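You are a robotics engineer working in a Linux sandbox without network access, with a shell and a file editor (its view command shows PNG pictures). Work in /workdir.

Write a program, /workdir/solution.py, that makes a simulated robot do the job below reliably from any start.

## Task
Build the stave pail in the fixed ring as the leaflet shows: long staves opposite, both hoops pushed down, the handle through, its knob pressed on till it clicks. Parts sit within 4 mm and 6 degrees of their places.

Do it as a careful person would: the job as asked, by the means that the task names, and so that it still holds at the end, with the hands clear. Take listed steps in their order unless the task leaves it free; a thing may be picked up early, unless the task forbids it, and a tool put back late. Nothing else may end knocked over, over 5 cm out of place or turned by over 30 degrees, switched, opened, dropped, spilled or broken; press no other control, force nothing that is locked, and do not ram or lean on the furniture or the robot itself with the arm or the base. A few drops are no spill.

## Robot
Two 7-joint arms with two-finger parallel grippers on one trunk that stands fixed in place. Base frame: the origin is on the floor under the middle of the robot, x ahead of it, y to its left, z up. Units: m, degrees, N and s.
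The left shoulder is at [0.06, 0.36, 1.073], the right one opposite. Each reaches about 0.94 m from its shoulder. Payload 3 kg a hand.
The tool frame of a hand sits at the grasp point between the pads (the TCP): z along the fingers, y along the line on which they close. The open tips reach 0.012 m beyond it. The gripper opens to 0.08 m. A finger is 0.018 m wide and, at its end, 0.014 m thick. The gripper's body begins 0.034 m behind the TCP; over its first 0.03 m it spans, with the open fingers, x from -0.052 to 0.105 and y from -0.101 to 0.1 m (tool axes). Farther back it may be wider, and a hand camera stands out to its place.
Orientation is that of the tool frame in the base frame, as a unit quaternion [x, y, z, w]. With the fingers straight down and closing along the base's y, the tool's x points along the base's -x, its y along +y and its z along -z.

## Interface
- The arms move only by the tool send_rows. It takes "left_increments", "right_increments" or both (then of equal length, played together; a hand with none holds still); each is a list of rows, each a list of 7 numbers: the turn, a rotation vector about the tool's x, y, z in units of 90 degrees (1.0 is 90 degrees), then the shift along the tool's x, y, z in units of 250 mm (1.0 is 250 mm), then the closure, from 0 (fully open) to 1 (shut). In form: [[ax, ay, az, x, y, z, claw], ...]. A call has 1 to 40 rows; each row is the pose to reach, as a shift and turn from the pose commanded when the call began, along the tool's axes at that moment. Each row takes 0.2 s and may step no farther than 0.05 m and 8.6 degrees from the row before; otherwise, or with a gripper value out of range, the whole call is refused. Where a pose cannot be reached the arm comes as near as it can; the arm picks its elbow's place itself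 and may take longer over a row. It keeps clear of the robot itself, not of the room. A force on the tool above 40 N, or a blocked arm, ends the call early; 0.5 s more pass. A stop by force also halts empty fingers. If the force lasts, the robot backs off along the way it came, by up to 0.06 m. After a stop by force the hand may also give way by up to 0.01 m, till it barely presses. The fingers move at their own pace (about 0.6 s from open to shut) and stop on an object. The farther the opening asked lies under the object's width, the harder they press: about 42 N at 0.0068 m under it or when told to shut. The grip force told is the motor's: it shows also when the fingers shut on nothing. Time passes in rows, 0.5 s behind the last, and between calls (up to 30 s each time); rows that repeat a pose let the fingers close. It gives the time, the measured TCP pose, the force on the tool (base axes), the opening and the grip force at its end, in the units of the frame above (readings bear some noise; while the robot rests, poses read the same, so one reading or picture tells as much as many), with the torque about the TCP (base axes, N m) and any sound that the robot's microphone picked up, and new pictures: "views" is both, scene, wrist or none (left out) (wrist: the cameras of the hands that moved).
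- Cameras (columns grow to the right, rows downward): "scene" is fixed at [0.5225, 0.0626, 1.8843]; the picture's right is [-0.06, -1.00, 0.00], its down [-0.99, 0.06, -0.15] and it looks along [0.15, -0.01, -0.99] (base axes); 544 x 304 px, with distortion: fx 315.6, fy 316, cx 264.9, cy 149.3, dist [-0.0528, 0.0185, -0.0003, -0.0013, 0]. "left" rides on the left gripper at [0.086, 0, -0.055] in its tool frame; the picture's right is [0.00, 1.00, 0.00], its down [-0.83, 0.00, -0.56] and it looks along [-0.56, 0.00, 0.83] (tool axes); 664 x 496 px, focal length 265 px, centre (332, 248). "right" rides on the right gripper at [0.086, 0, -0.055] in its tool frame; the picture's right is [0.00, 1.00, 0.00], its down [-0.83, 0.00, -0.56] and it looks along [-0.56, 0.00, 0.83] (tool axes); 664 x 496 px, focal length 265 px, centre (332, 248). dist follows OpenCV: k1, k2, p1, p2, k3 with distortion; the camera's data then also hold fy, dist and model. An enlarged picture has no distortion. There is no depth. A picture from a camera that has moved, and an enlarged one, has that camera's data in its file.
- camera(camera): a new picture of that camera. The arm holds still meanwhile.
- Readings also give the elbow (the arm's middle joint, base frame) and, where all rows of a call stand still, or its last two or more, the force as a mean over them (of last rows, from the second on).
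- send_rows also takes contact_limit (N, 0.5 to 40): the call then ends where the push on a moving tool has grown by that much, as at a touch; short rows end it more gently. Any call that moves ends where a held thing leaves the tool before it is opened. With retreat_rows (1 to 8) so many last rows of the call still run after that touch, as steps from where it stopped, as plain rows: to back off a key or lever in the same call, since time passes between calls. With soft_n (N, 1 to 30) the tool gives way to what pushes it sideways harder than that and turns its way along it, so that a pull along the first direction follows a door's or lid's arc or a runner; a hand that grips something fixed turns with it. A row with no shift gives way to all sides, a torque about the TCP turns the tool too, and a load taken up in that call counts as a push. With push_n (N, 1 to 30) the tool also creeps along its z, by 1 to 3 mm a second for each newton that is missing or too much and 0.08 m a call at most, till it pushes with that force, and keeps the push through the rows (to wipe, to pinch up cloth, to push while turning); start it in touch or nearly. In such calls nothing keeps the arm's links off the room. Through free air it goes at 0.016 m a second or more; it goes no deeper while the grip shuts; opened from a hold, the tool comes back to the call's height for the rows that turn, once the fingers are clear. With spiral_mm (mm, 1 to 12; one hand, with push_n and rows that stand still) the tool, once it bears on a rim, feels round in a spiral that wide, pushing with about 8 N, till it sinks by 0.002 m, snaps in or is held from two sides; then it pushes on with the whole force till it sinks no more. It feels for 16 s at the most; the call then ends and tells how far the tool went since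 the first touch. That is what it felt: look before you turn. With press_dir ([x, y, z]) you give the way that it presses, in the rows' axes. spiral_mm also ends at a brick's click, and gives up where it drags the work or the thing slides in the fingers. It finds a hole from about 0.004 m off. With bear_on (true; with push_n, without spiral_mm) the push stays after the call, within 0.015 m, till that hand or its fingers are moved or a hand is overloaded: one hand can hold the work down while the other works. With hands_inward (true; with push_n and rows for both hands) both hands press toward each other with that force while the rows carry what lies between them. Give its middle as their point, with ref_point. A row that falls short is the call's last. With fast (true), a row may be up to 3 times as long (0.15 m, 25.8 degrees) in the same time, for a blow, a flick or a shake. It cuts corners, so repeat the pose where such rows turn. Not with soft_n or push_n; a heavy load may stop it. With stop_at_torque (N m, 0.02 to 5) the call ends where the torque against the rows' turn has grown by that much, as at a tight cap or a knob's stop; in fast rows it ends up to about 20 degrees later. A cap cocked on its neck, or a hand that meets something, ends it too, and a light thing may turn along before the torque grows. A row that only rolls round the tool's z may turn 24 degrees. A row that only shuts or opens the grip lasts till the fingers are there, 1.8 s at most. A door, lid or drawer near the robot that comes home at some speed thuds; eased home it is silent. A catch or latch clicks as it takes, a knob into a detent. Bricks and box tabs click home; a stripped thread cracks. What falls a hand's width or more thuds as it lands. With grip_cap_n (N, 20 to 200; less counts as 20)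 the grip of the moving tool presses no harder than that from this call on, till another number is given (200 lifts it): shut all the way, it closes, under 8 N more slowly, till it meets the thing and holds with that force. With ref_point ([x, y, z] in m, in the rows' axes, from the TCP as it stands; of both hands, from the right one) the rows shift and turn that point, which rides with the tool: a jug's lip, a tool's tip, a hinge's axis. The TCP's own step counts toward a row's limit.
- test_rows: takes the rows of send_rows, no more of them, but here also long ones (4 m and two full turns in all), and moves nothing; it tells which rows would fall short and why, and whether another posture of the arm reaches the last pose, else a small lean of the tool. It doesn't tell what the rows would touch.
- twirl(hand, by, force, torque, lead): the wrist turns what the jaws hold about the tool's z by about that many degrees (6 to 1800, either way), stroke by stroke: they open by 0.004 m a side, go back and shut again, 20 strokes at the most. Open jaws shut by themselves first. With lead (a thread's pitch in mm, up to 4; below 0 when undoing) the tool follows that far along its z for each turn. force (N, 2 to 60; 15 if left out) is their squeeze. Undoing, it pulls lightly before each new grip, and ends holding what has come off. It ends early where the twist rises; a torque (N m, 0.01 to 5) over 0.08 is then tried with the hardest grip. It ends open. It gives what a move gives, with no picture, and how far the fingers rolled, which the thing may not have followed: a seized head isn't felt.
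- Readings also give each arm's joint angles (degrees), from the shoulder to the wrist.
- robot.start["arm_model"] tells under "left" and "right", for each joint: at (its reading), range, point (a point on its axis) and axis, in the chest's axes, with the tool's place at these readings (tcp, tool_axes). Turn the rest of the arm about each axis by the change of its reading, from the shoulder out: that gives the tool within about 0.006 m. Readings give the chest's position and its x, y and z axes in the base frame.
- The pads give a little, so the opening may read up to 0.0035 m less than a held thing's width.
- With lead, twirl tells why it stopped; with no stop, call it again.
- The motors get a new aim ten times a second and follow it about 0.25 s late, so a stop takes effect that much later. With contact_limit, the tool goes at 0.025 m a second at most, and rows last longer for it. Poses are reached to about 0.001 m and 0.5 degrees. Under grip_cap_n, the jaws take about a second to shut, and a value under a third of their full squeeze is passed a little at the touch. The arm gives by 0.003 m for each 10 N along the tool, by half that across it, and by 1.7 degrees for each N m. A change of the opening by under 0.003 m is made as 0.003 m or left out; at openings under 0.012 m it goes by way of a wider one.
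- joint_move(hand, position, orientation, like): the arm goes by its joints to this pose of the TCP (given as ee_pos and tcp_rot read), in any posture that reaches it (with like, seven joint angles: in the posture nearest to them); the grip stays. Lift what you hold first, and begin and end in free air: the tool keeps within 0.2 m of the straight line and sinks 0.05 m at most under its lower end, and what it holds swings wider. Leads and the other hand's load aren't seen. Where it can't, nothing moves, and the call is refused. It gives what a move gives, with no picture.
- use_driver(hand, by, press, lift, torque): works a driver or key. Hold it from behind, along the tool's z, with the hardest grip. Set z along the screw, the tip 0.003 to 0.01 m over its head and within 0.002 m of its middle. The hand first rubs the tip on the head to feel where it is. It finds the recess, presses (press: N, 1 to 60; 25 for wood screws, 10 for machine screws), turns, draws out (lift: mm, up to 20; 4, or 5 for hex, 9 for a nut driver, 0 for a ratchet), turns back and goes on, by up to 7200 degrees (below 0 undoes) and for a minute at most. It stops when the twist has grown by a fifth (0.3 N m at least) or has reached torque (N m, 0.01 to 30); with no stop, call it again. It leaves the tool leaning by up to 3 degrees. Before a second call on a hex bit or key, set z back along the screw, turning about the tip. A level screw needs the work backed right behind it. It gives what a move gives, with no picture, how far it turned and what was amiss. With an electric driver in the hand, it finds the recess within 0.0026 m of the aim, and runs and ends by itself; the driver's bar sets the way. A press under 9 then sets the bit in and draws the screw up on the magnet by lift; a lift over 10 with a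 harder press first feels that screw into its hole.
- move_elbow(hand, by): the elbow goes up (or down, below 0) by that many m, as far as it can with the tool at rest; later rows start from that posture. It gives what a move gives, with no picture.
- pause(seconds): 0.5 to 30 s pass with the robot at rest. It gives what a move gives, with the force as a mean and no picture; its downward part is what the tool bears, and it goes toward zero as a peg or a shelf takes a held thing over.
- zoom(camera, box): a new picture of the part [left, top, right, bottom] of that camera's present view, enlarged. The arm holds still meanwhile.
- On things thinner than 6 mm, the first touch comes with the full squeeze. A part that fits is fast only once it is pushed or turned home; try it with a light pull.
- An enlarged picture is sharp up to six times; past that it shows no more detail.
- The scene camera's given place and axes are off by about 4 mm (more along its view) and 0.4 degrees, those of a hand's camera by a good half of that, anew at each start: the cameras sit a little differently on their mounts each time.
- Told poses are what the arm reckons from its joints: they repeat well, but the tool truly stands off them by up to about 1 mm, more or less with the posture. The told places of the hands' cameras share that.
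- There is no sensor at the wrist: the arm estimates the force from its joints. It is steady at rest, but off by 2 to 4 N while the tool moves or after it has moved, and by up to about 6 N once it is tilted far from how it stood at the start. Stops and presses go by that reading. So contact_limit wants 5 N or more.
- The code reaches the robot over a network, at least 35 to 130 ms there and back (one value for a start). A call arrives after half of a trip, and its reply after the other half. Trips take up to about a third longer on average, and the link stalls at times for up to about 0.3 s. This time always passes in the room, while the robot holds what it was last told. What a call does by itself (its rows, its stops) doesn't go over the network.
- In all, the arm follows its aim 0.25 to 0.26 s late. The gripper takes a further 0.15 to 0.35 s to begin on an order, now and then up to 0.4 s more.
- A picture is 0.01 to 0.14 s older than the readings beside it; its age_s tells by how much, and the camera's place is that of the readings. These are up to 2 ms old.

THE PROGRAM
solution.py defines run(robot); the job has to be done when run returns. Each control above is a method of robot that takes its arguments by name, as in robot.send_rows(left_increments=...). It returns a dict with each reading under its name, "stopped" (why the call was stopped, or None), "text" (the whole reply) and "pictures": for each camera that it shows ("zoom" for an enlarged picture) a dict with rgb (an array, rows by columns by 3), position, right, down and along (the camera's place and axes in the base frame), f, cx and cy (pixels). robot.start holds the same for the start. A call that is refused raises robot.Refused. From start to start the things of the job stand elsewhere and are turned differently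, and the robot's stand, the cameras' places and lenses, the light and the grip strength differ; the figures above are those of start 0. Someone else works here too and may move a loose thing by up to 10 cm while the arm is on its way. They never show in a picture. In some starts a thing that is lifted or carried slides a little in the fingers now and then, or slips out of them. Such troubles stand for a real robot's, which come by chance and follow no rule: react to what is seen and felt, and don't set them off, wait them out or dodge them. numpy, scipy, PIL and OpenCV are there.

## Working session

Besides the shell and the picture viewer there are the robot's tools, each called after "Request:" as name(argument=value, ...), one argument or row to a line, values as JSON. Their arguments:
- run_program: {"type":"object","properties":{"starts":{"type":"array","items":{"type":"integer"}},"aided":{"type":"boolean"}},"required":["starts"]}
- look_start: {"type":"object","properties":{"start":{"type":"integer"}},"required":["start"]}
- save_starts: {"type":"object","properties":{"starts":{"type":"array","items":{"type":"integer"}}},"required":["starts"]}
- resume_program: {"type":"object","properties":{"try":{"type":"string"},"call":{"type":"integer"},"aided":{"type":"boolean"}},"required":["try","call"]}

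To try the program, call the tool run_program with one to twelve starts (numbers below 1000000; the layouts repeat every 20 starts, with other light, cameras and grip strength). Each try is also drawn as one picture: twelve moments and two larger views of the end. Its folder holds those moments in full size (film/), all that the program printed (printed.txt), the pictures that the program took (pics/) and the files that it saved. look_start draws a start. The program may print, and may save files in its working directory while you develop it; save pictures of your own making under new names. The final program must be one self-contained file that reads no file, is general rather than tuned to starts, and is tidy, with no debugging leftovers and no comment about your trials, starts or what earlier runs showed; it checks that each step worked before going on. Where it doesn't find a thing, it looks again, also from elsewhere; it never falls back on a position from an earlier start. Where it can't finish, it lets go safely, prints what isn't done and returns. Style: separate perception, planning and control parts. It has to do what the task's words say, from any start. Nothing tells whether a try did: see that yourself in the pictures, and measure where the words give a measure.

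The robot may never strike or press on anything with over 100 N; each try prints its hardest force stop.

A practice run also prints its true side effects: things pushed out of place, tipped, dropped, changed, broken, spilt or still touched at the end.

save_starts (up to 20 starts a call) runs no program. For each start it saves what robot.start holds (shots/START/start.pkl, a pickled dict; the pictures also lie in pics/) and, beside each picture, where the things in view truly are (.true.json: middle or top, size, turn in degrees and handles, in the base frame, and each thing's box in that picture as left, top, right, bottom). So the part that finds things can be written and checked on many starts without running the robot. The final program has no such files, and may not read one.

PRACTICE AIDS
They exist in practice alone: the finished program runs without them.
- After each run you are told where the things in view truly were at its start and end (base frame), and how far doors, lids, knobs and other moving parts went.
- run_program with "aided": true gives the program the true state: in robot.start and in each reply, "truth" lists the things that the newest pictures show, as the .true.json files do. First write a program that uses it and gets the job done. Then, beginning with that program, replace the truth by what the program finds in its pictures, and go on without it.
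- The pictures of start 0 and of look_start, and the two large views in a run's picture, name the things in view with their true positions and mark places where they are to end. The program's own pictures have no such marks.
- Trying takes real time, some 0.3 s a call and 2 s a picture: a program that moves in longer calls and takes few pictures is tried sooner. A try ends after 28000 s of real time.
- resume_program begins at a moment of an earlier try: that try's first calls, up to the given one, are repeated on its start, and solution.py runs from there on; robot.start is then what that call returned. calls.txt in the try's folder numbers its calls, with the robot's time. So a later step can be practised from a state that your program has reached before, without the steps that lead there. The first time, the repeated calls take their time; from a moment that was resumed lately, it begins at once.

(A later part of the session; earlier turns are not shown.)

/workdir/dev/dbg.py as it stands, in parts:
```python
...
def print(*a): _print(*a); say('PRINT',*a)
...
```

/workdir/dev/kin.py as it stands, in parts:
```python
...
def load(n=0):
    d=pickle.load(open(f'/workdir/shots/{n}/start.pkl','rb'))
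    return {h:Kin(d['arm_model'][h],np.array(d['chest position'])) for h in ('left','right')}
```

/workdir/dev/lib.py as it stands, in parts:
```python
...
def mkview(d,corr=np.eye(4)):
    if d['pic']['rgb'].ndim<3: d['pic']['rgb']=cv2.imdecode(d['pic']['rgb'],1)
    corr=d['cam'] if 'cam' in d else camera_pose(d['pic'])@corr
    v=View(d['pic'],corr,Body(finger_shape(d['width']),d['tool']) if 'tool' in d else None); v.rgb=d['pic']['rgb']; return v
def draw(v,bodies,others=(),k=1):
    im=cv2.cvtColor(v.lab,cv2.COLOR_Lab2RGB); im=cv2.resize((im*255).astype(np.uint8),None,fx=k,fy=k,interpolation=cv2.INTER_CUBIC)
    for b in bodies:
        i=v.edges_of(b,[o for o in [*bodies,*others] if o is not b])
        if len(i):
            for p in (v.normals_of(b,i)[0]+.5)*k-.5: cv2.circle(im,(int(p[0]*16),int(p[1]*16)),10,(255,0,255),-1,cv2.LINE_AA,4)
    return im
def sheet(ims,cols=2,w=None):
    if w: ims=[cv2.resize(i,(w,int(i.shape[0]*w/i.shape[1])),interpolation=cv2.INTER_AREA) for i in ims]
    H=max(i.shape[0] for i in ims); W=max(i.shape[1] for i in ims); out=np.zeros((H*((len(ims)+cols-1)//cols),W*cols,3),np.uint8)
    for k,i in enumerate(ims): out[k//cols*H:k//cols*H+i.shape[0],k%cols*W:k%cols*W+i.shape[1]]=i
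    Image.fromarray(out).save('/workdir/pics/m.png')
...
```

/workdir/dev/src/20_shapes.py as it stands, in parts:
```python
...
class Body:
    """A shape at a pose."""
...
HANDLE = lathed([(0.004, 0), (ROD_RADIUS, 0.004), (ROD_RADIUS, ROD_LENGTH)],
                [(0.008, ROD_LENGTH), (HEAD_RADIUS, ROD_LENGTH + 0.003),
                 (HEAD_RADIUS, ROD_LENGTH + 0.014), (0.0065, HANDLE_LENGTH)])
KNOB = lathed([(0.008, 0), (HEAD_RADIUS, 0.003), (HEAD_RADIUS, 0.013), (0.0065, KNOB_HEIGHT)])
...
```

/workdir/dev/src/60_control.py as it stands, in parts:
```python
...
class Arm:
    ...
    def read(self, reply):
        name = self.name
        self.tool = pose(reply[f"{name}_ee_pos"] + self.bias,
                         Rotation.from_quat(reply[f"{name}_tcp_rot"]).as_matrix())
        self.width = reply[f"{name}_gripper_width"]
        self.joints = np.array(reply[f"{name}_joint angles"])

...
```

Request:
run_program(
  starts=[3,5],
  aided=true,
)

```text
start 3: the program ran to its end; ended at 1812 s after 1370 calls; force stops 0; side effects: none; picture: runs/048_start3/film.png
truly, at the start (base frame, m): long stave middle [0.854, -0.263, 0.843], turned -180.0 degrees; short stave middle [0.785, -0.18, 0.81], turned -180.0 degrees; short stave middle [0.785, -0.097, 0.81], turned -180.0 degrees; short stave middle [0.717, -0.263, 0.81], turned -180.0 degrees; short stave middle [0.717, -0.18, 0.81], turned -180.0 degrees; long stave middle [0.854, -0.097, 0.843], turned -180.0 degrees; short stave middle [0.717, -0.097, 0.81], turned -180.0 degrees; short stave middle [0.649, -0.263, 0.81], turned -180.0 degrees; short stave middle [0.649, -0.18, 0.81], turned -180.0 degrees; short stave middle [0.649, -0.097, 0.81], turned -180.0 degrees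; broad hoop middle [0.876, 0.328, 0.749], turned -88.0 degrees; narrow hoop middle [0.692, 0.483, 0.746], turned -90.0 degrees; pail handle middle [0.644, 0.134, 0.758], turned 0.0 degrees; handle knob middle [0.693, -0.025, 0.75], turned -7.0 degrees; pail bottom middle [0.81, 0.1, 0.761], turned -90.0 degrees
truly, at the end (base frame, m): long stave middle [0.81, 0.036, 0.85], turned -90.0 degrees; short stave middle [0.88, 0.124, 0.818], turned 19.0 degrees; short stave middle [0.881, 0.079, 0.818], turned -17.0 degrees; short stave middle [0.74, 0.124, 0.818], turned 162.0 degrees; short stave middle [0.767, 0.16, 0.818], turned 126.0 degrees; long stave middle [0.81, 0.171, 0.85], turned 90.0 degrees; short stave middle [0.853, 0.161, 0.818], turned 55.0 degrees; short stave middle [0.766, 0.042, 0.818], turned -126.0 degrees; short stave middle [0.74, 0.079, 0.818], turned -163.0 degrees; short stave middle [0.855, 0.042, 0.818], turned -53.0 degrees; broad hoop middle [0.81, 0.102, 0.793], turned -107.0 degrees; narrow hoop middle [0.81, 0.101, 0.853], turned 20.0 degrees; pail handle middle [0.809, 0.12, 0.919], turned 0.0 degrees; handle knob middle [0.809, 0.032, 0.918], turned 0.0 degrees
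The stave stands 17 mm high; trying again
Putting the handle through: the pail has been pushed
The knob has not clicked; trying again
The knob has not clicked; trying again
The knob has not clicked; trying again
The knob has not clicked; trying again
The knob has not clicked; trying again
Putting the knob on: the knob does not click
The knob has not clicked; trying again
The knob has not clicked; trying again
The knob has not clicked; trying again
The knob has not clicked; trying again
The knob has not clicked; trying again
Putting the knob on: the knob does not click
The knob has not clicked; trying again
The knob has not clicked; trying again
The knob has not clicked; trying again
real 2301

start 5: the program ran to its end; ended at 1709 s after 1176 calls; force stops 0; side effects: none; picture: runs/048_start5/film.png
truly, at the start (base frame, m): long stave middle [0.854, -0.263, 0.843], turned -180.0 degrees; short stave middle [0.785, -0.18, 0.81], turned -180.0 degrees; short stave middle [0.785, -0.097, 0.81], turned -180.0 degrees; short stave middle [0.717, -0.263, 0.81], turned -180.0 degrees; short stave middle [0.717, -0.18, 0.81], turned -180.0 degrees; long stave middle [0.854, -0.097, 0.843], turned -180.0 degrees; short stave middle [0.717, -0.097, 0.81], turned -180.0 degrees; short stave middle [0.649, -0.263, 0.81], turned -180.0 degrees; short stave middle [0.649, -0.18, 0.81], turned -180.0 degrees; short stave middle [0.649, -0.097, 0.81], turned -180.0 degrees; broad hoop middle [0.925, 0.348, 0.749], turned -99.0 degrees; narrow hoop middle [0.708, 0.396, 0.746], turned -96.0 degrees; pail handle middle [0.644, 0.134, 0.758], turned 0.0 degrees; handle knob middle [0.603, 0.009, 0.75], turned 9.0 degrees; pail bottom middle [0.81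, 0.1, 0.761], turned -90.0 degrees
truly, at the end (base frame, m): long stave middle [0.811, 0.032, 0.85], turned -90.0 degrees; short stave middle [0.88, 0.124, 0.817], turned 19.0 degrees; short stave middle [0.88, 0.079, 0.817], turned -17.0 degrees; short stave middle [0.74, 0.078, 0.817], turned -162.0 degrees; short stave middle [0.74, 0.123, 0.817], turned 162.0 degrees; long stave middle [0.81, 0.172, 0.85], turned 91.0 degrees; short stave middle [0.853, 0.16, 0.818], turned 54.0 degrees; short stave middle [0.767, 0.041, 0.817], turned -127.0 degrees; short stave middle [0.767, 0.159, 0.817], turned 126.0 degrees; short stave middle [0.855, 0.041, 0.818], turned -54.0 degrees; broad hoop middle [0.811, 0.101, 0.792], turned -118.0 degrees; narrow hoop middle [0.811, 0.1, 0.853], turned 3.0 degrees; pail handle middle [0.81, 0.112, 0.919], turned 1.0 degrees; handle knob middle [0.812, 0.024, 0.919], turned 1.0 degrees
The knob has not clicked; trying again
The knob has not clicked; trying again
The knob has not clicked; trying again
The knob has not clicked; trying again
The knob has not clicked; trying again
Putting the knob on: the knob does not click
The knob has not clicked; trying again
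The knob has not clicked; trying again
The knob has not clicked; trying again
The knob has not clicked; trying again
The knob has not clicked; trying again
Putting the knob on: the knob does not click
real 1923
```

```bash
cd /workdir; grep -n "####\|STATE" runs/048_start3/dbg.txt | tr '\n' ' '; echo; awk '/step 1/,/step 4/' runs/048_start3/dbg.txt | grep -v "held SHO\|racked lean" | cut -c1-260
```

```text
1:[0] ######## step 0 8:[85] STATE 0 9:[85] ######## step 1 95:[557] STATE 1 96:[557] ######## step 2 106:[643] STATE 2 107:[643] ######## step 3 117:[727] STATE 3 118:[727] ######## step 4 197:[960] STATE 4 198:[960] ######## step 5 387:[1370] STATE 5 
[85] ######## step 1
[85] === seat -90
[95] held LON shift [ 0.1 -0.3 -0. ] turn [-0.5 -0.3 -0.3] sup 0.79 vs truth [ 0.3 -0.1 -0. ] tilt 0/0.4
[100] held LON shift [ 0.4  1.2 -0.6] turn [-0.7 -0.1 -0.1] sup 0.84 vs truth [ 0.2 -0.3 -0.4] tilt 0/0.3
[102] held LON shift [-0.3  0.5  0.8] turn [ 0.2 -0.1 -0.1] sup 0.84 vs truth [-0.1  0.8  0.3] tilt 0/0.1
[133]    -> l-90 r72 z0 t0
[133] === seat 90
[147] held LON shift [0.3 0.1 0. ] turn [-0.2  0.   0.1] sup 0.85 vs truth [-0.4 -0.5  0.1] tilt 0/0.2
[154] held LON shift [-0.2  0.2 -0.7] turn [0.  0.1 0. ] sup 0.88 vs truth [0.5 0.3 0.7] tilt 0/0.1
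[156] held LON shift [ 0.3 -0.1  0.2] turn [-0.1 -0.   0.2] sup 0.89 vs truth [-0.5 -0.1  0.5] tilt 0/0.2
[187]    -> l-90 r72 z0 t0 | l90 r72 z0 t0
[187] === seat -54
[217]    -> l-91 r72 z0 t0 | l90 r72 z0 t0 | s-55 r73 z0 t0
[217] === seat -18
[277]    -> l-91 r72 z0 t0 | s-18 r73 z0 t0 | l90 r72 z0 t0 | s-55 r73 z0 t0
[277] === seat 18
[338]    -> l-91 r72 z0 t0 | s18 r73 z0 t0 | s-18 r73 z0 t0 | l90 r72 z0 t0 | s-55 r73 z0 t0
[338] === seat 54
[398]    -> l-91 r72 z0 t0 | s18 r73 z0 t0 | s-18 r73 z0 t0 | l92 r72 z0 t0 | s56 r73 z0 t0 | s-55 r73 z0 t0
[398] === seat -126
[431] seated 90 lean 0.3 sway 0.2 foot [ 0.4  2.3 -0.5] sup 0.84 vs truth [ 0.1  0.7 -0.5] tilt 0/0.3
[431] seated 54 lean -2.2 sway 0.2 foot [0.2 2.5 4.6] sup 0.90 vs truth [-0.8 -0.4  4.8] tilt 0/2.2
[436] seated 90 lean 0.0 sway 0.1 foot [0.2 2.6 0.5] sup 0.81 vs truth [-0.4  0.2  0.5] tilt 0/0.1
[436] seated -54 lean 0.0 sway -0.1 foot [-0.9 -2.1  0.9] sup 0.83 vs truth [-0.8 -0.   1.4] tilt 0/0.2
[436] seated 54 lean -0.1 sway -0.0 foot [-1.   2.6  0.6] sup 0.87 vs truth [-0.4  0.3  1.1] tilt 0/0.1
[436]    -> l-91 r72 z0 t0 | s18 r73 z0 t0 | s-18 r73 z0 t0 | l92 r72 z0 t0 | s56 r73 z0 t0 | s-126 r73 z0 t0 | s-55 r73 z0 t0
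[436] === seat 126
[485]     STOP stopped in row 7 (left hand): the force on the tool changed by as much [1.9, 0.0, -2.0] [-0.5, -1.3, -0.5]
[485] PRINT The stave stands 17 mm high; trying again
[499]    -> l-91 r72 z0 t0 | s18 r73 z0 t0 | s-18 r73 z0 t0 | s126 r73 z0 t0 | l90 r72 z0 t0 | s54 r74 z0 t0 | s-126 r73 z0 t0 | s-55 r73 z0 t0
[499] === seat -162
[530]    -> l-90 r72 z0 t0 | s18 r73 z0 t0 | s-18 r73 z0 t0 | s126 r73 z0 t0 | l90 r72 z0 t0 | s54 r74 z0 t0 | s-126 r74 z0 t0 | s-162 r73 z0 t0 | s-54 r74 z0 t0
[530] === seat 162
[557]    -> l-90 r72 z0 t0 | s18 r73 z0 t0 | s-18 r73 z0 t0 | s163 r73 z0 t0 | s126 r73 z0 t0 | l90 r72 z0 t0 | s54 r74 z0 t0 | s-126 r74 z0 t0 | s-161 r74 z0 t0 | s-54 r74 z0 t0
[557]    => l-90 r72 z0 t0 | s18 r73 z0 t0 | s-18 r73 z0 t0 | s163 r73 z0 t0 | s126 r73 z0 t0 | l90 r72 z0 t0 | s54 r74 z0 t0 | s-126 r74 z0 t0 | s-161 r74 z0 t0 | s-54 r74 z0 t0
[557] STATE 1
[557] ######## step 2
[567] footprints BROAD_HOOP [(878, 328, 748), (688, 476, 748), (1076, 364, 748)]
[577] resting BROAD_HOOP [877.  327.8 747.6] sup 0.82 vs truth [ 1.1 -0.2 -1.2] tilt 0/0.4
[584] resting BROAD_HOOP [876.6 327.4 748.2] sup 0.87 vs truth [ 0.7 -0.6 -0.6] tilt 0/0.1
[588] held BRO shift [-0.3  0.8 -0. ] turn [ 0.6 -0.   0.2] sup 0.89 vs truth [ 1.  -1.1 -0.7] tilt 1/0.8
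[593] held BRO shift [-0.  -0.7 -0. ] turn [ 0.3 -0.2  0.1] sup 0.88 vs truth [ 0.7 -1.3 -1. ] tilt 0/0.3
[598] held BRO shift [ 1.2  0.2 -0.5] turn [0.1 0.1 0.6] sup 0.87 vs truth [ 0.2 -1.   0.2] tilt 0/0.3
[609] hoop BROAD_HOOP [810.   99.9 792.3] sup 0.82 vs truth [ 1.1 -0.1  0.5] tilt 0/1.0
[643] hoop BROAD_HOOP [809.7 100.7 791.4] sup 0.89 vs truth [ 0.9 -0.3 -0.4] tilt 0/0.2
[643]    => l-90 r72 z0 t0 | s18 r73 z0 t0 | s-18 r73 z0 t0 | s162 r72 z0 t1 | s126 r73 z0 t0 | l90 r72 z0 t0 | s54 r74 z0 t0 | s-126 r74 z0 t0 | s-161 r74 z0 t0 | s-54 r73 z0 t0 | broad hoop [0.809, 0.101, 0.792] t0
[643] STATE 2
[643] ######## step 3
[653] footprints NARROW_HOOP [(692, 484, 745), (1074, 370, 745), (578, 188, 745)]
[663] resting NARROW_HOOP [692.9 483.1 744.9] sup 0.86 vs truth [ 1.1  0.1 -0.9] tilt 0/0.3
[669] resting NARROW_HOOP [692.7 482.6 745.4] sup 0.86 vs truth [ 0.9 -0.4 -0.4] tilt 0/0.1
[673] held NAR shift [-0.8  0.5 -0.3] turn [-0.5 -0.2 -0.6] sup 0.93 vs truth [ 0.7 -0.9 -0.7] tilt 1/0.4
[678] held NAR shift [-0.1 -0.4 -0.2] turn [-0.5  0.1 -0. ] sup 0.85 vs truth [ 0.7  0.2 -0.1] tilt 1/0.7
[683] held NAR shift [ 0.  -0.2  0.1] turn [-0.1  0.1  0. ] sup 0.79 vs truth [ 1.   0.3 -0.6] tilt 0/0.2
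[694] hoop NARROW_HOOP [810.7  99.2 851.9] sup 0.73 vs truth [ 0.8 -0.8 -0.9] tilt 0/0.2
[727] hoop NARROW_HOOP [810.  101.1 852.2] sup 0.91 vs truth [ 0.1  0.1 -0.6] tilt 0/0.3
[727]    => l-90 r72 z0 t0 | s18 r73 z0 t0 | s-18 r73 z0 t0 | s162 r72 z0 t1 | s126 r73 z0 t0 | l90 r72 z0 t0 | s54 r74 z0 t0 | s-126 r74 z0 t0 | s-161 r74 z0 t0 | s-54 r73 z0 t0 | broad hoop [0.809, 0.101, 0.792] t0 | narrow hoop [0.81, 0.101, 0.853] t0
[727] STATE 3
[727] ######## step 4
```

View /workdir/runs/048_start3/film.png

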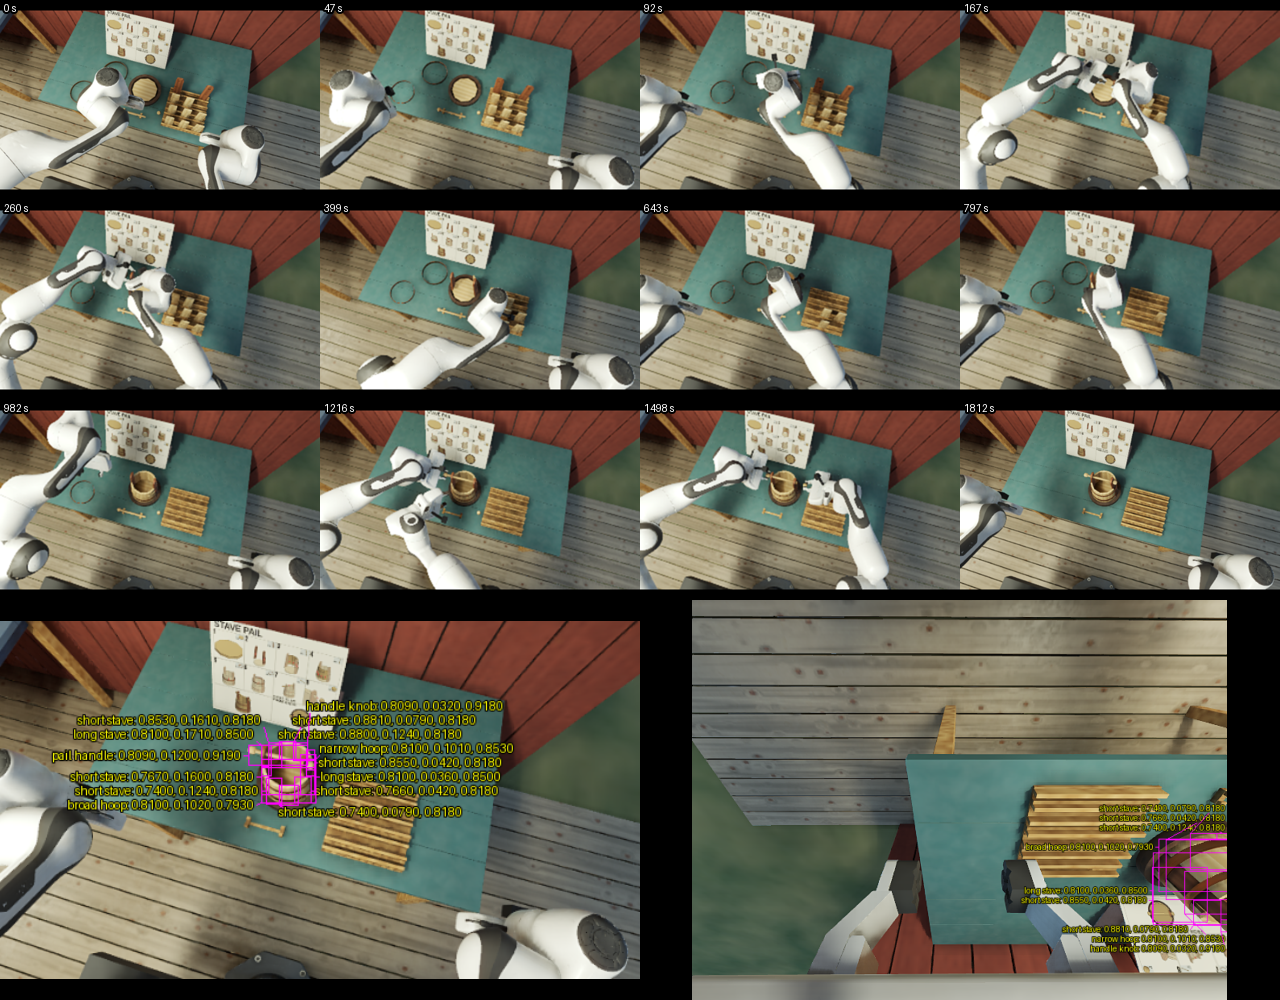

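```bash
cd /workdir; awk '/step 4/,/STATE 4/' runs/048_start3/dbg.txt | cut -c1-150 | sed 's/ sup \[/ [/'
```

```text
[727] ######## step 4
[756] footprints HANDLE [(644, 134, 757), (994, 342, 757), (562, -123, 757)]
[766] resting HANDLE [643.8 134.4 757.6] sup 0.68 vs truth [-0.   0.4 -0.2] tilt 90/90.4
[772] resting HANDLE [643.9 134.5 756.6] sup 0.74 vs truth [ 0.1  0.5 -1.2] tilt 90/91.1
[776] held HAN shift [-0.7 -1.1  0. ] turn [ 0.  -1.1  0.1] sup 0.63 vs truth [ 0.6  1.  -2.4] tilt 90/90.5
[787] register left [0.6 0.1 0. ] ['0.29', '0.00']
[787] register right [-0.3  0.2 -0.1] ['0.91', '0.83']
[787] held HAN shift [0.2 0.3 0.1] turn [ 0.3  0.8 -0.8] sup 0.65 vs truth [ 0.9  0.2 -1.6] tilt 90/91.1
[793] register left [ 0.5  0.  -0. ] ['0.38', '0.00']
[793] register right [-0.2  0.1 -0.1] ['0.91', '0.86']
[793] held HAN shift [ 3.2 -0.2 -1.5] turn [-0.4 -0.7  1. ] sup 0.57 vs truth [-0.8 -0.   0.7] tilt 91/89.4
[799] register left [ 0.3 -0.  -0. ] ['0.37', '0.00']
[799] register right [-0.4  0.1 -0.1] ['0.90', '0.84']
[799] held HAN shift [ 0.3  0.2 -0.2] turn [ 0.1 -0.2 -0. ] sup 0.54 vs truth [-1.  -0.3  1.2] tilt 90/90.2
[805] register left [0.7 0.1 0. ] ['0.42', '0.00']
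[805] register right [-0.4  0.1 -0.1] ['0.91', '0.85']
[805] held HAN shift [-3.1 -0.5  1.4] turn [-0.1  1.3 -0.2] sup 0.61 vs truth [-0.7 -0.1 -0.2] tilt 90/91.8
[811] register left [0.5 0.1 0. ] ['0.42', '0.00']
[811] register right [ 0.1  0.1 -0.2] ['0.92', '0.85']
[811] held HAN shift [-0.6  0.2  0.6] turn [-0.1  0.5  0.1] sup 0.59 vs truth [-0.4  1.  -1.1] tilt 91/90.7
[817] register left [-0.5 -2.8  0.6] ['0.76', '0.41']
[817] register right [ 0.4  0.1 -0.4] ['0.30', '0.84']
[817] held HAN shift [ 5.8  0.3 -1.3] turn [ 0.  -3.6 -0. ] sup 0.59 vs truth [-0.5  0.3  1.5] tilt 93/87.2
[823] register left [-0.4 -2.8  0.6] ['0.74', '0.44']
[823] register right [ 0.7 -0.1 -0.6] ['0.34', '0.86']
[823] held HAN shift [-0.2 -0.1  0.3] turn [-0.   0.2 -0.1] sup 0.53 vs truth [0.5 0.1 0.9] tilt 90/90.2
[829] register left [-0.3 -2.6  0.6] ['0.73', '0.45']
[829] register right [ 1.  -0.2 -0.5] ['0.33', '0.85']
[829] held HAN shift [ 0.   0.3 -0.3] turn [ 0.1 -0.  -0. ] sup 0.53 vs truth [-0.5  0.   0.7] tilt 90/90.1
[835] register left [-0.1 -3.2  0.9] ['0.75', '0.50']
[835] register right [ 0.5 -0.  -0.4] ['0.34', '0.89']
[835] PRINT Putting the handle through: the pail has been pushed
[851] footprints HANDLE [(644, 130, 748), (994, 342, 757), (566, 608, 757)]
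[861] resting HANDLE [644.1 134.  757.7] sup 0.67 vs truth [ 0.2  0.1 -0.1] tilt 90/90.2
[867] resting HANDLE [644.3 134.2 756.7] sup 0.75 vs truth [ 0.5  0.2 -1.1] tilt 90/91.1
[871] held HAN shift [-0.7 -0.4  0.2] turn [-0.1 -0.5  0.3] sup 0.68 vs truth [ 0.3  0.7 -3. ] tilt 90/90.9
[882] register left [-0.6  0.3 -0.2] ['0.29', '0.00']
[882] register right [ 1.1 -0.2 -0.4] ['0.93', '0.84']
[882] held HAN shift [-0.5 -0.1  0. ] turn [-0.   1.   0.2] sup 0.74 vs truth [ 0.6  0.2 -2.1] tilt 90/91.2
[888] register left [-0.6  0.4 -0.1] ['0.37', '0.00']
[888] register right [ 1.1 -0.2 -0.5] ['0.95', '0.84']
[888] held HAN shift [-0.7 -0.   0.7] turn [ 0.1  0.3 -0. ] sup 0.68 vs truth [ 1.3  0.3 -1.1] tilt 91/90.6
[894] register left [-0.5  0.4 -0.1] ['0.35', '0.00']
[894] register right [ 1.1 -0.3 -0.6] ['0.95', '0.84']
[894] held HAN shift [-0.2 -0.   0.3] turn [0.  0.1 0. ] sup 0.65 vs truth [ 1.2  1.1 -2.3] tilt 92/90.5
[900] register left [-0.5  0.4 -0.1] ['0.35', '0.00']
[900] register right [ 1.2 -0.3 -0.4] ['0.96', '0.84']
[900] held HAN shift [-0.2  0.1  0. ] turn [-0.  -0.1  0. ] sup 0.64 vs truth [ 1.2  0.9 -2.1] tilt 92/90.2
[906] register left [-0.5  0.6 -0.1] ['0.44', '0.00']
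[906] register right [ 0.4 -0.  -0.3] ['0.95', '0.84']
[906] held HAN shift [ 1.2  0.  -0.9] turn [ 0.  -0.2 -0.1] sup 0.65 vs truth [ 0.5 -0.1 -1.1] tilt 91/90.3
[912] register left [-0.3  0.5 -0.2] ['0.44', '0.00']
[912] register right [ 0.6 -0.1 -0.3] ['0.95', '0.85']
[912] held HAN shift [ 0.3  0.  -0.2] turn [ 0.   0.2 -0.1] sup 0.63 vs truth [ 0.3  0.3 -0.7] tilt 91/90.7
[918] register left [-0.   0.5 -0.2] ['0.43', '0.00']
[918] register right [ 0.6 -0.  -0.3] ['0.94', '0.84']
[918] held HAN shift [ 0.6 -0.3 -0.2] turn [ 0.  -0.1  0. ] sup 0.64 vs truth [ 0.2 -0.4 -1. ] tilt 91/90.1
[924] register left [ 0.4  0.1 -1. ] ['0.63', '0.58']
[924] register right [ 0.1  0.  -0.2] ['0.91', '0.85']
[924] held HAN shift [ 2.4  0.2 -1.8] turn [-0.  -2.9  0.1] sup 0.68 vs truth [0.1 0.2 1.2] tilt 93/87.3
[930] register left [-0.5  0.1  0.6] ['0.73', '0.61']
[930] register right [-0.   0.1 -0.1] ['0.92', '0.86']
[930] held HAN shift [ 0.9  0.1 -1. ] turn [-0.1  0.1  0. ] sup 0.63 vs truth [-0.1  0.5  0.6] tilt 90/90.3
[936] register left [ 0.4 -0.1 -1.2] ['0.69', '0.64']
[936] register right [-0.  -0.  -0.2] ['0.90', '0.87']
[936] held HAN shift [-1.2 -0.2  1.4] turn [-0.   0.  -0.1] sup 0.68 vs truth [-0.1  0.2  0.5] tilt 90/90.2
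[942] register left [ 0.6 -0.1 -0.8] ['0.68', '0.81']
[942] register right [ 0.2  0.  -0.2] ['0.90', '0.89']
[942] held HAN shift [ 0.8 -0.1 -0.1] turn [ 0.  -0.3 -0.1] sup 0.57 vs truth [ 0.1 -0.6  0.6] tilt 90/90.3
[948] register left [ 0.8  0.2 -0.3] ['0.70', '0.75']
[948] register right [ 0.3  0.  -0.2] ['0.90', '0.89']
[948] held HAN shift [-0.3  0.2 -0.4] turn [ 0.1  0.1 -0.2] sup 0.58 vs truth [-0.7 -0.5  0.5] tilt 90/90.5
[954] register left [ 0.5 -0.2 -0. ] ['0.73', '0.76']
[954] register right [ 0.  -0.1 -0.2] ['0.89', '0.90']
[954] held HAN shift [ 0.2  0.2 -0.7] turn [ 0.  -0.   0.2] sup 0.56 vs truth [-0.7  1.   0.5] tilt 90/90.3
[960] register left [ 0.2 -0.1 -0.2] ['0.73', '0.80']
[960] register right [-0.6  0.   0. ] ['0.86', '0.87']
[960] held HAN shift [-0.5  0.2  0.3] turn [0.  0.1 0.1] sup 0.54 vs truth [-0.5  0.7  1.1] tilt 90/90.5
[960]    => l-90 r72 z0 t0 | s17 r73 z0 t0 | s-18 r74 z0 t0 | s163 r73 z0 t0 | s127 r74 z0 t0 | l90 r72 z0 t0 | s53 r74 z0 t0 | s-126 r74 z0 t0 | s-16
[960] STATE 4
```

```bash
cd /workdir; awk '/step 5/,/STATE 5/' runs/048_start3/dbg.txt | cut -c1-170 | head -60; echo ...; tail -32 runs/048_start3/dbg.txt | cut -c1-170
```

```text
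[960] ######## step 5
[965] footprints KNOB [(692, -25, 749), (646, 180, 750), (644, 76, 750)]
[975] resting KNOB [692.9 -24.3 750.6] sup 0.77 vs truth [0.1 0.7 0.8] tilt 0/1.6
[981] resting KNOB [693.4 -24.  752. ] sup 0.73 vs truth [0.6 1.  2.2] tilt 0/1.9
[985] held KNO shift [ 0.4 -1.   0.7] turn [-0.2  6.5  0. ] sup 0.75 vs truth [0.2 1.5 2.2] tilt 0/7.5
[992] held KNO shift [ 1.   0.5 -1.6] turn [-0.2  1.2  0.1] sup 0.64 vs truth [ 1.2 -0.8  3. ] tilt 82/90.7
[992] register right [ 0.8 -0.7 -0.7] sup ['0.70']
[997] held KNO shift [ 0.3  0.  -0.1] turn [-0.   0.3  0. ] sup 0.65 vs truth [ 0.5 -0.5  3.2] tilt 81/90.0
[997] register right [ 0.6 -0.6 -0.7] sup ['0.69']
[1001]    both [0.81, 0.1888, 0.9162] [0.8089, -0.0049, 0.9179] [0.8, 1.4, -0.7] [1.0, -0.1, -3.3]
[1002]    both [0.81, 0.1898, 0.9164] [0.8093, -0.0039, 0.9178] [1.0, 3.3, -0.4] [1.5, -2.6, -3.3]
[1003]    both [0.8103, 0.19, 0.9165] [0.8102, -0.0036, 0.918] [2.1, 4.9, -0.8] [0.9, -4.7, -3.5]
[1004]    both [0.8107, 0.1905, 0.9167] [0.8102, -0.0031, 0.9183] [1.7, 7.0, -1.3] [1.4, -6.3, -3.5]
[1005]    both [0.811, 0.1893, 0.9165] [0.8105, -0.002, 0.9171] [3.2, 7.6, -0.8] [0.0, -7.2, -5.2]
[1006]    both [0.8111, 0.1898, 0.9165] [0.8104, -0.0014, 0.9172] [2.1, 9.0, -1.0] [0.3, -7.9, -5.6]
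[1007]    both [0.8104, 0.1898, 0.9167] [0.8088, -0.0015, 0.9179] [3.6, 3.1, -1.0] [0.8, -1.3, -4.5]
[1008] PRINT The knob has not clicked; trying again
[1013] held KNO shift [ 0.1 -0.6 -1.1] turn [-0.3  2.3 -0. ] sup 0.66 vs truth [ 0.8 -1.7  4.7] tilt 93/91.6
[1013] register right [ 0.9  0.  -1.5] sup ['0.76']
[1018] held KNO shift [0.5 0.3 0.2] turn [-0.3  0.2  0.2] sup 0.69 vs truth [ 0.5 -0.6  4.7] tilt 91/89.8
[1018] register right [ 1.  -0.  -0.9] sup ['0.75']
[1022]    both [0.8103, 0.1894, 0.9167] [0.8107, -0.0033, 0.9167] [2.5, 1.9, -1.1] [1.6, 0.7, -2.8]
[1023]    both [0.8104, 0.1899, 0.9167] [0.8113, -0.0015, 0.9167] [3.1, 2.9, -0.3] [1.0, -1.3, -2.7]
[1024]    both [0.8103, 0.1907, 0.9167] [0.811, -0.0011, 0.917] [2.9, 4.4, -0.4] [1.2, -2.8, -2.7]
[1025]    both [0.8106, 0.1911, 0.9164] [0.8115, -0.0007, 0.9169] [1.3, 5.3, -0.6] [0.6, -4.2, -2.6]
[1026]    both [0.8105, 0.1912, 0.917] [0.8116, -0.0005, 0.9169] [1.7, 7.5, -0.3] [0.4, -6.3, -2.5]
[1027]    both [0.8113, 0.1912, 0.9161] [0.8125, -0.0007, 0.9167] [1.8, 9.1, 0.3] [-0.7, -8.5, -2.5]
[1028]    both [0.8097, 0.1911, 0.9166] [0.811, -0.0008, 0.9168] [3.1, 2.7, 0.2] [0.2, -0.2, -2.4]
[1029] PRINT The knob has not clicked; trying again
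[1034] held KNO shift [ 0.1 -0.3 -0.1] turn [-0.   0.2 -0.1] sup 0.64 vs truth [ 0.5 -0.9  4.6] tilt 91/89.9
[1034] register right [ 0.8 -0.1 -0.5] sup ['0.70']
[1039] held KNO shift [-0.5 -0.1 -0. ] turn [-0.   0.2  0. ] sup 0.64 vs truth [ 0.5 -0.6  4.5] tilt 90/89.5
[1039] register right [ 0.8 -0.4 -0.6] sup ['0.67']
[1043]    both [0.8097, 0.1911, 0.9164] [0.8079, -0.0017, 0.9178] [2.5, 2.4, -1.1] [1.4, 0.8, -3.1]
[1044]    both [0.8098, 0.1914, 0.9163] [0.8083, -0.0006, 0.9172] [2.8, 2.3, -1.8] [1.3, -0.2, -2.9]
[1045]    both [0.8101, 0.1918, 0.9164] [0.8083, 0.0002, 0.9178] [1.8, 3.2, -1.1] [2.0, -2.5, -2.8]
[1046]    both [0.81, 0.1921, 0.9165] [0.8082, 0.0004, 0.9178] [2.0, 5.1, -1.1] [2.0, -4.5, -2.7]
[1047]    both [0.8105, 0.1923, 0.9167] [0.8092, 0.0008, 0.918] [1.4, 7.2, -0.1] [1.4, -5.7, -2.9]
[1048]    both [0.811, 0.1921, 0.9164] [0.8095, 0.0007, 0.918] [1.6, 9.4, 1.0] [1.5, -7.6, -3.3]
[1049]    both [0.8097, 0.1919, 0.9161] [0.8079, 0.0006, 0.918] [1.9, 1.6, 2.0] [1.5, 0.6, -4.2]
[1050] PRINT The knob has not clicked; trying again
[1055] held KNO shift [ 1.   0.1 -1.1] turn [ 0.4 -1.  -0.1] sup 0.68 vs truth [ 0.9 -1.8  6. ] tilt 91/88.6
[1055] register right [ 1.   0.  -1.3] sup ['0.71']
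[1060] held KNO shift [-0.6  0.2  0.8] turn [-0.2  1.6  0.2] sup 0.67 vs truth [ 1.  -1.3  4.7] tilt 92/91.1
[1060] register right [ 1.2  0.  -1. ] sup ['0.70']
[1064]    both [0.8097, 0.1921, 0.9161] [0.8089, -0.0006, 0.918] [1.0, 1.3, 1.9] [1.1, 0.9, -2.6]
[1065]    both [0.8097, 0.192, 0.9161] [0.8085, 0.0005, 0.918] [1.0, 1.7, 1.7] [1.2, 0.9, -3.5]
[1066]    both [0.81, 0.1931, 0.9159] [0.8093, 0.0015, 0.918] [1.3, 3.7, 2.4] [0.8, -1.8, -3.3]
[1067]    both [0.8102, 0.193, 0.916] [0.8095, 0.0014, 0.9181] [0.7, 6.0, 0.5] [0.7, -3.9, -3.4]
[1068]    both [0.8105, 0.1933, 0.9161] [0.8097, 0.0017, 0.9182] [0.8, 8.0, 1.0] [0.8, -5.6, -3.4]
[1069]    both [0.8109, 0.1931, 0.9163] [0.8107, 0.0018, 0.918] [0.8, 10.4, 0.7] [-0.4, -8.5, -3.6]
[1070]    both [0.8099, 0.1932, 0.9164] [0.8089, 0.0019, 0.9182] [0.3, 3.0, 0.1] [1.1, -0.5, -3.6]
[1071] PRINT The knob has not clicked; trying again
[1076] held KNO shift [ 0.3  0.  -0. ] turn [-0.2  0.1  0.1] sup 0.68 vs truth [ 0.8 -0.9  5.7] tilt 91/89.6
[1076] register right [ 1.1 -0.4 -0.2] sup ['0.71']
[1081] held KNO shift [-0.4 -0.1  0.1] turn [-0.2  0.7  0.1] sup 0.65 vs truth [ 0.5 -0.9  4.6] tilt 91/90.3
[1081] register right [ 1.  -0.6 -0.3] sup ['0.69']
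[1085]    both [0.8099, 0.1928, 0.9164] [0.8089, 0.0016, 0.9163] [1.4, 1.0, -0.8] [2.2, 0.2, -3.0]
[1086]    both [0.8099, 0.1935, 0.9164] [0.8087, 0.0022, 0.9162] [2.0, 1.7, -0.7] [2.4, -0.7, -2.9]
[1087]    both [0.8101, 0.1948, 0.9166] [0.8093, 0.0033, 0.9161] [2.2, 3.6, -0.6] [1.8, -2.4, -2.6]
...
[1320]    both [0.8102, 0.2046, 0.9159] [0.8074, 0.0134, 0.9158] [1.6, 0.2, -0.5] [1.0, -0.8, -3.6]
[1321]    both [0.8105, 0.205, 0.916] [0.8074, 0.0138, 0.9157] [1.5, 2.3, -0.1] [1.4, -3.0, -3.6]
[1322]    both [0.8102, 0.2051, 0.9162] [0.8077, 0.0138, 0.9159] [1.7, 3.9, -0.3] [1.4, -4.8, -3.4]
[1323]    both [0.8107, 0.2056, 0.9163] [0.8089, 0.0143, 0.916] [1.0, 6.4, -0.2] [0.4, -6.3, -3.4]
[1324]    both [0.8112, 0.2055, 0.9166] [0.8096, 0.0141, 0.9162] [0.9, 9.0, -1.0] [0.3, -8.9, -3.3]
[1325]    both [0.8098, 0.2055, 0.9161] [0.8072, 0.0142, 0.9158] [2.5, 0.8, -2.2] [1.6, 0.2, -3.4]
[1326] PRINT The knob has not clicked; trying again
[1331] held KNO shift [ 0.5  0.  -0.4] turn [-0.1  0.2  0. ] sup 0.62 vs truth [ 1.2 -2.4  4.6] tilt 91/90.0
[1331] register right [0.9 0.3 1. ] sup ['0.55']
[1336] held KNO shift [-0.3 -0.   0.3] turn [-0.1 -0.  -0. ] sup 0.73 vs truth [ 0.9 -2.2  4.8] tilt 91/89.4
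[1336] register right [ 1.  -0.4  1.5] sup ['0.64']
[1340]    both [0.8099, 0.2054, 0.916] [0.8099, 0.0132, 0.9187] [2.8, 0.7, -1.7] [2.8, 0.4, -4.2]
[1341]    both [0.8099, 0.2054, 0.916] [0.8099, 0.0144, 0.9189] [2.8, 0.5, -1.7] [2.9, 0.0, -4.1]
[1342]    both [0.8099, 0.2054, 0.916] [0.8093, 0.0165, 0.9189] [3.0, 0.3, -1.7] [3.0, 0.6, -4.2]
[1343]    both [0.8099, 0.2055, 0.9161] [0.8097, 0.0175, 0.9187] [2.8, 0.3, -1.7] [2.4, 0.2, -3.9]
[1344]    both [0.8099, 0.2054, 0.9161] [0.8093, 0.0192, 0.9188] [2.9, 0.3, -1.6] [2.8, 0.0, -4.0]
[1345]    both [0.8098, 0.2065, 0.9165] [0.8099, 0.0202, 0.9186] [2.7, -0.2, -0.4] [1.9, 0.1, -4.2]
[1346]    both [0.8101, 0.2056, 0.9163] [0.8094, 0.0219, 0.9188] [1.8, 0.5, -1.8] [2.8, -0.9, -4.4]
[1347]    both [0.8102, 0.2055, 0.9163] [0.8099, 0.0236, 0.9186] [2.0, 0.4, -2.1] [2.5, -0.8, -4.4]
[1348]    both [0.8101, 0.2056, 0.9163] [0.8097, 0.0243, 0.9186] [1.8, 0.5, -2.2] [2.8, -0.9, -4.5]
[1349]    both [0.8102, 0.2062, 0.9166] [0.8101, 0.0253, 0.9184] [2.1, 1.8, -2.6] [1.8, -2.5, -4.4]
[1350]    both [0.8103, 0.2062, 0.9168] [0.8104, 0.0255, 0.9184] [1.2, 5.4, -2.1] [1.9, -4.9, -3.6]
[1351]    both [0.8109, 0.2065, 0.9161] [0.8106, 0.0261, 0.9183] [1.3, 7.3, -2.3] [1.7, -6.4, -3.8]
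[1352]    both [0.8108, 0.2066, 0.9164] [0.8107, 0.0262, 0.9183] [1.2, 9.2, -2.1] [1.8, -8.0, -3.5]
[1353]    both [0.8111, 0.2072, 0.9167] [0.8119, 0.0268, 0.9186] [1.5, 10.8, -0.7] [1.5, -9.8, -4.0]
[1354]    both [0.8115, 0.2071, 0.9165] [0.8123, 0.0268, 0.9186] [1.2, 13.5, -0.7] [1.3, -12.2, -3.7]
[1355]    both [0.8115, 0.2069, 0.917] [0.813, 0.0267, 0.9184] [2.0, 14.7, -1.2] [0.9, -13.8, -3.2]
[1356]     heard: snap
[1356]    both [0.812, 0.2069, 0.9168] [0.8132, 0.0275, 0.9185] [3.1, 16.4, -0.2] [1.1, -15.5, -3.3]
[1357]    both [0.8101, 0.2068, 0.9163] [0.8095, 0.0272, 0.9182] [2.1, -0.3, 0.0] [3.2, 1.0, -3.6]
[1370]    => l-90 r70 z0 t1 | s17 r73 z0 t0 | s-18 r74 z0 t0 | s163 r73 z0 t0 | s127 r74 z0 t0 | l89 r72 z0 t0 | s53 r74 z0 t0 | s-126 r74 z0 t0 | s-162 r74 z0 t0 | s-54 
[1370] STATE 5
```

```bash
cd /workdir; cat > dev/t1.py <<'E'
exec(open('/workdir/dev/lib.py').read())
L=pickle.load(open('runs/048_start3/log.pkl','rb')); ims=[]
for e in L:
    c=e['views'][-1]['call']
    if e['fn']=='refind_held' and c in(985,992,1013,1336):
        v=mkview(e['views'][0]); b=Body(KNOB,e['args'][0]@e['out']); ims.append(draw(v,[b])); print([t for t in e['views'][0]['truth'] if 'knob' in t['name']])
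    if e['fn']=='refind_resting' and c in(975,981):
        v=mkview(e['views'][0]); ims.append(draw(v,[Body(KNOB,e['out'])]))
sheet(ims,3)
E
rm -f pics/m.png; python3 dev/t1.py
```

```text
[{'name': 'handle knob', 'centre': [0.692, -0.024, 0.81], 'size': [0.022, 0.022, 0.02], 'yaw': -8.0, 'tilt': 0, 'foot_top_z': [0.8, 0.82]}]
[{'name': 'handle knob', 'centre': [0.809, -0.004, 0.919], 'size': [0.022, 0.022, 0.02], 'yaw': -3.0, 'tilt': 82, 'foot_top_z': [0.904, 0.934]}]
[{'name': 'handle knob', 'centre': [0.808, -0.003, 0.917], 'size': [0.022, 0.022, 0.02], 'yaw': -1.0, 'tilt': 93, 'foot_top_z': [0.902, 0.932]}]
[{'name': 'handle knob', 'centre': [0.809, 0.016, 0.918], 'size': [0.022, 0.022, 0.02], 'yaw': -1.0, 'tilt': 91, 'foot_top_z': [0.903, 0.933]}]
```

View /workdir/pics/m.png

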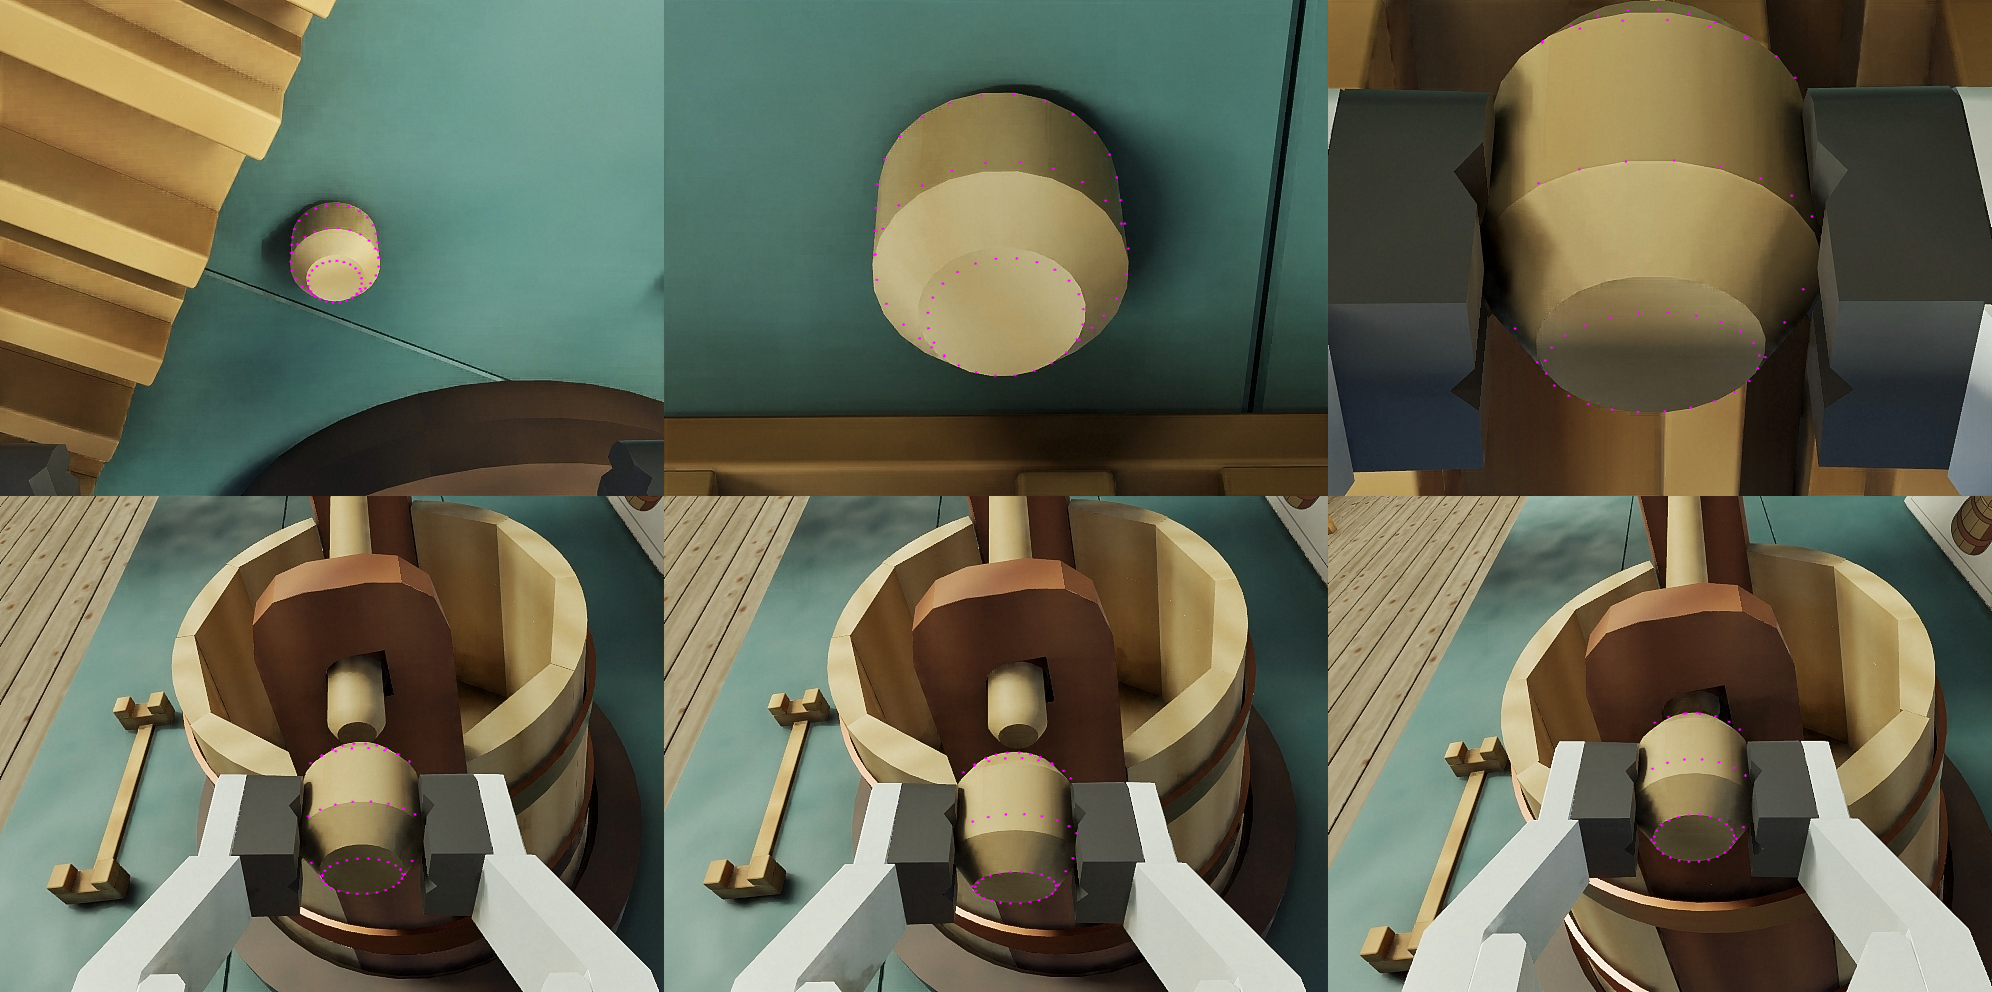

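```bash
cd /workdir; cat > dev/t1.py <<'E'
exec(open('/workdir/dev/lib.py').read())
L=pickle.load(open('runs/048_start3/log.pkl','rb')); ims=[]
for e in L:
    c=e['views'][-1]['call']
    if e['fn']=='refind_held' and c in(776,793,817):
        for d in e['views']:
            v=mkview(d); b=Body(HANDLE,e['args'][0]@e['out']); ims.append(draw(v,[b]))
    if e['fn']=='refind_resting' and c in(772,):
        v=mkview(e['views'][0]); ims.append(draw(v,[Body(HANDLE,e['out'])]))
sheet(ims,3)
E
rm -f pics/m.png; python3 dev/t1.py
```

```text
(no output)
```

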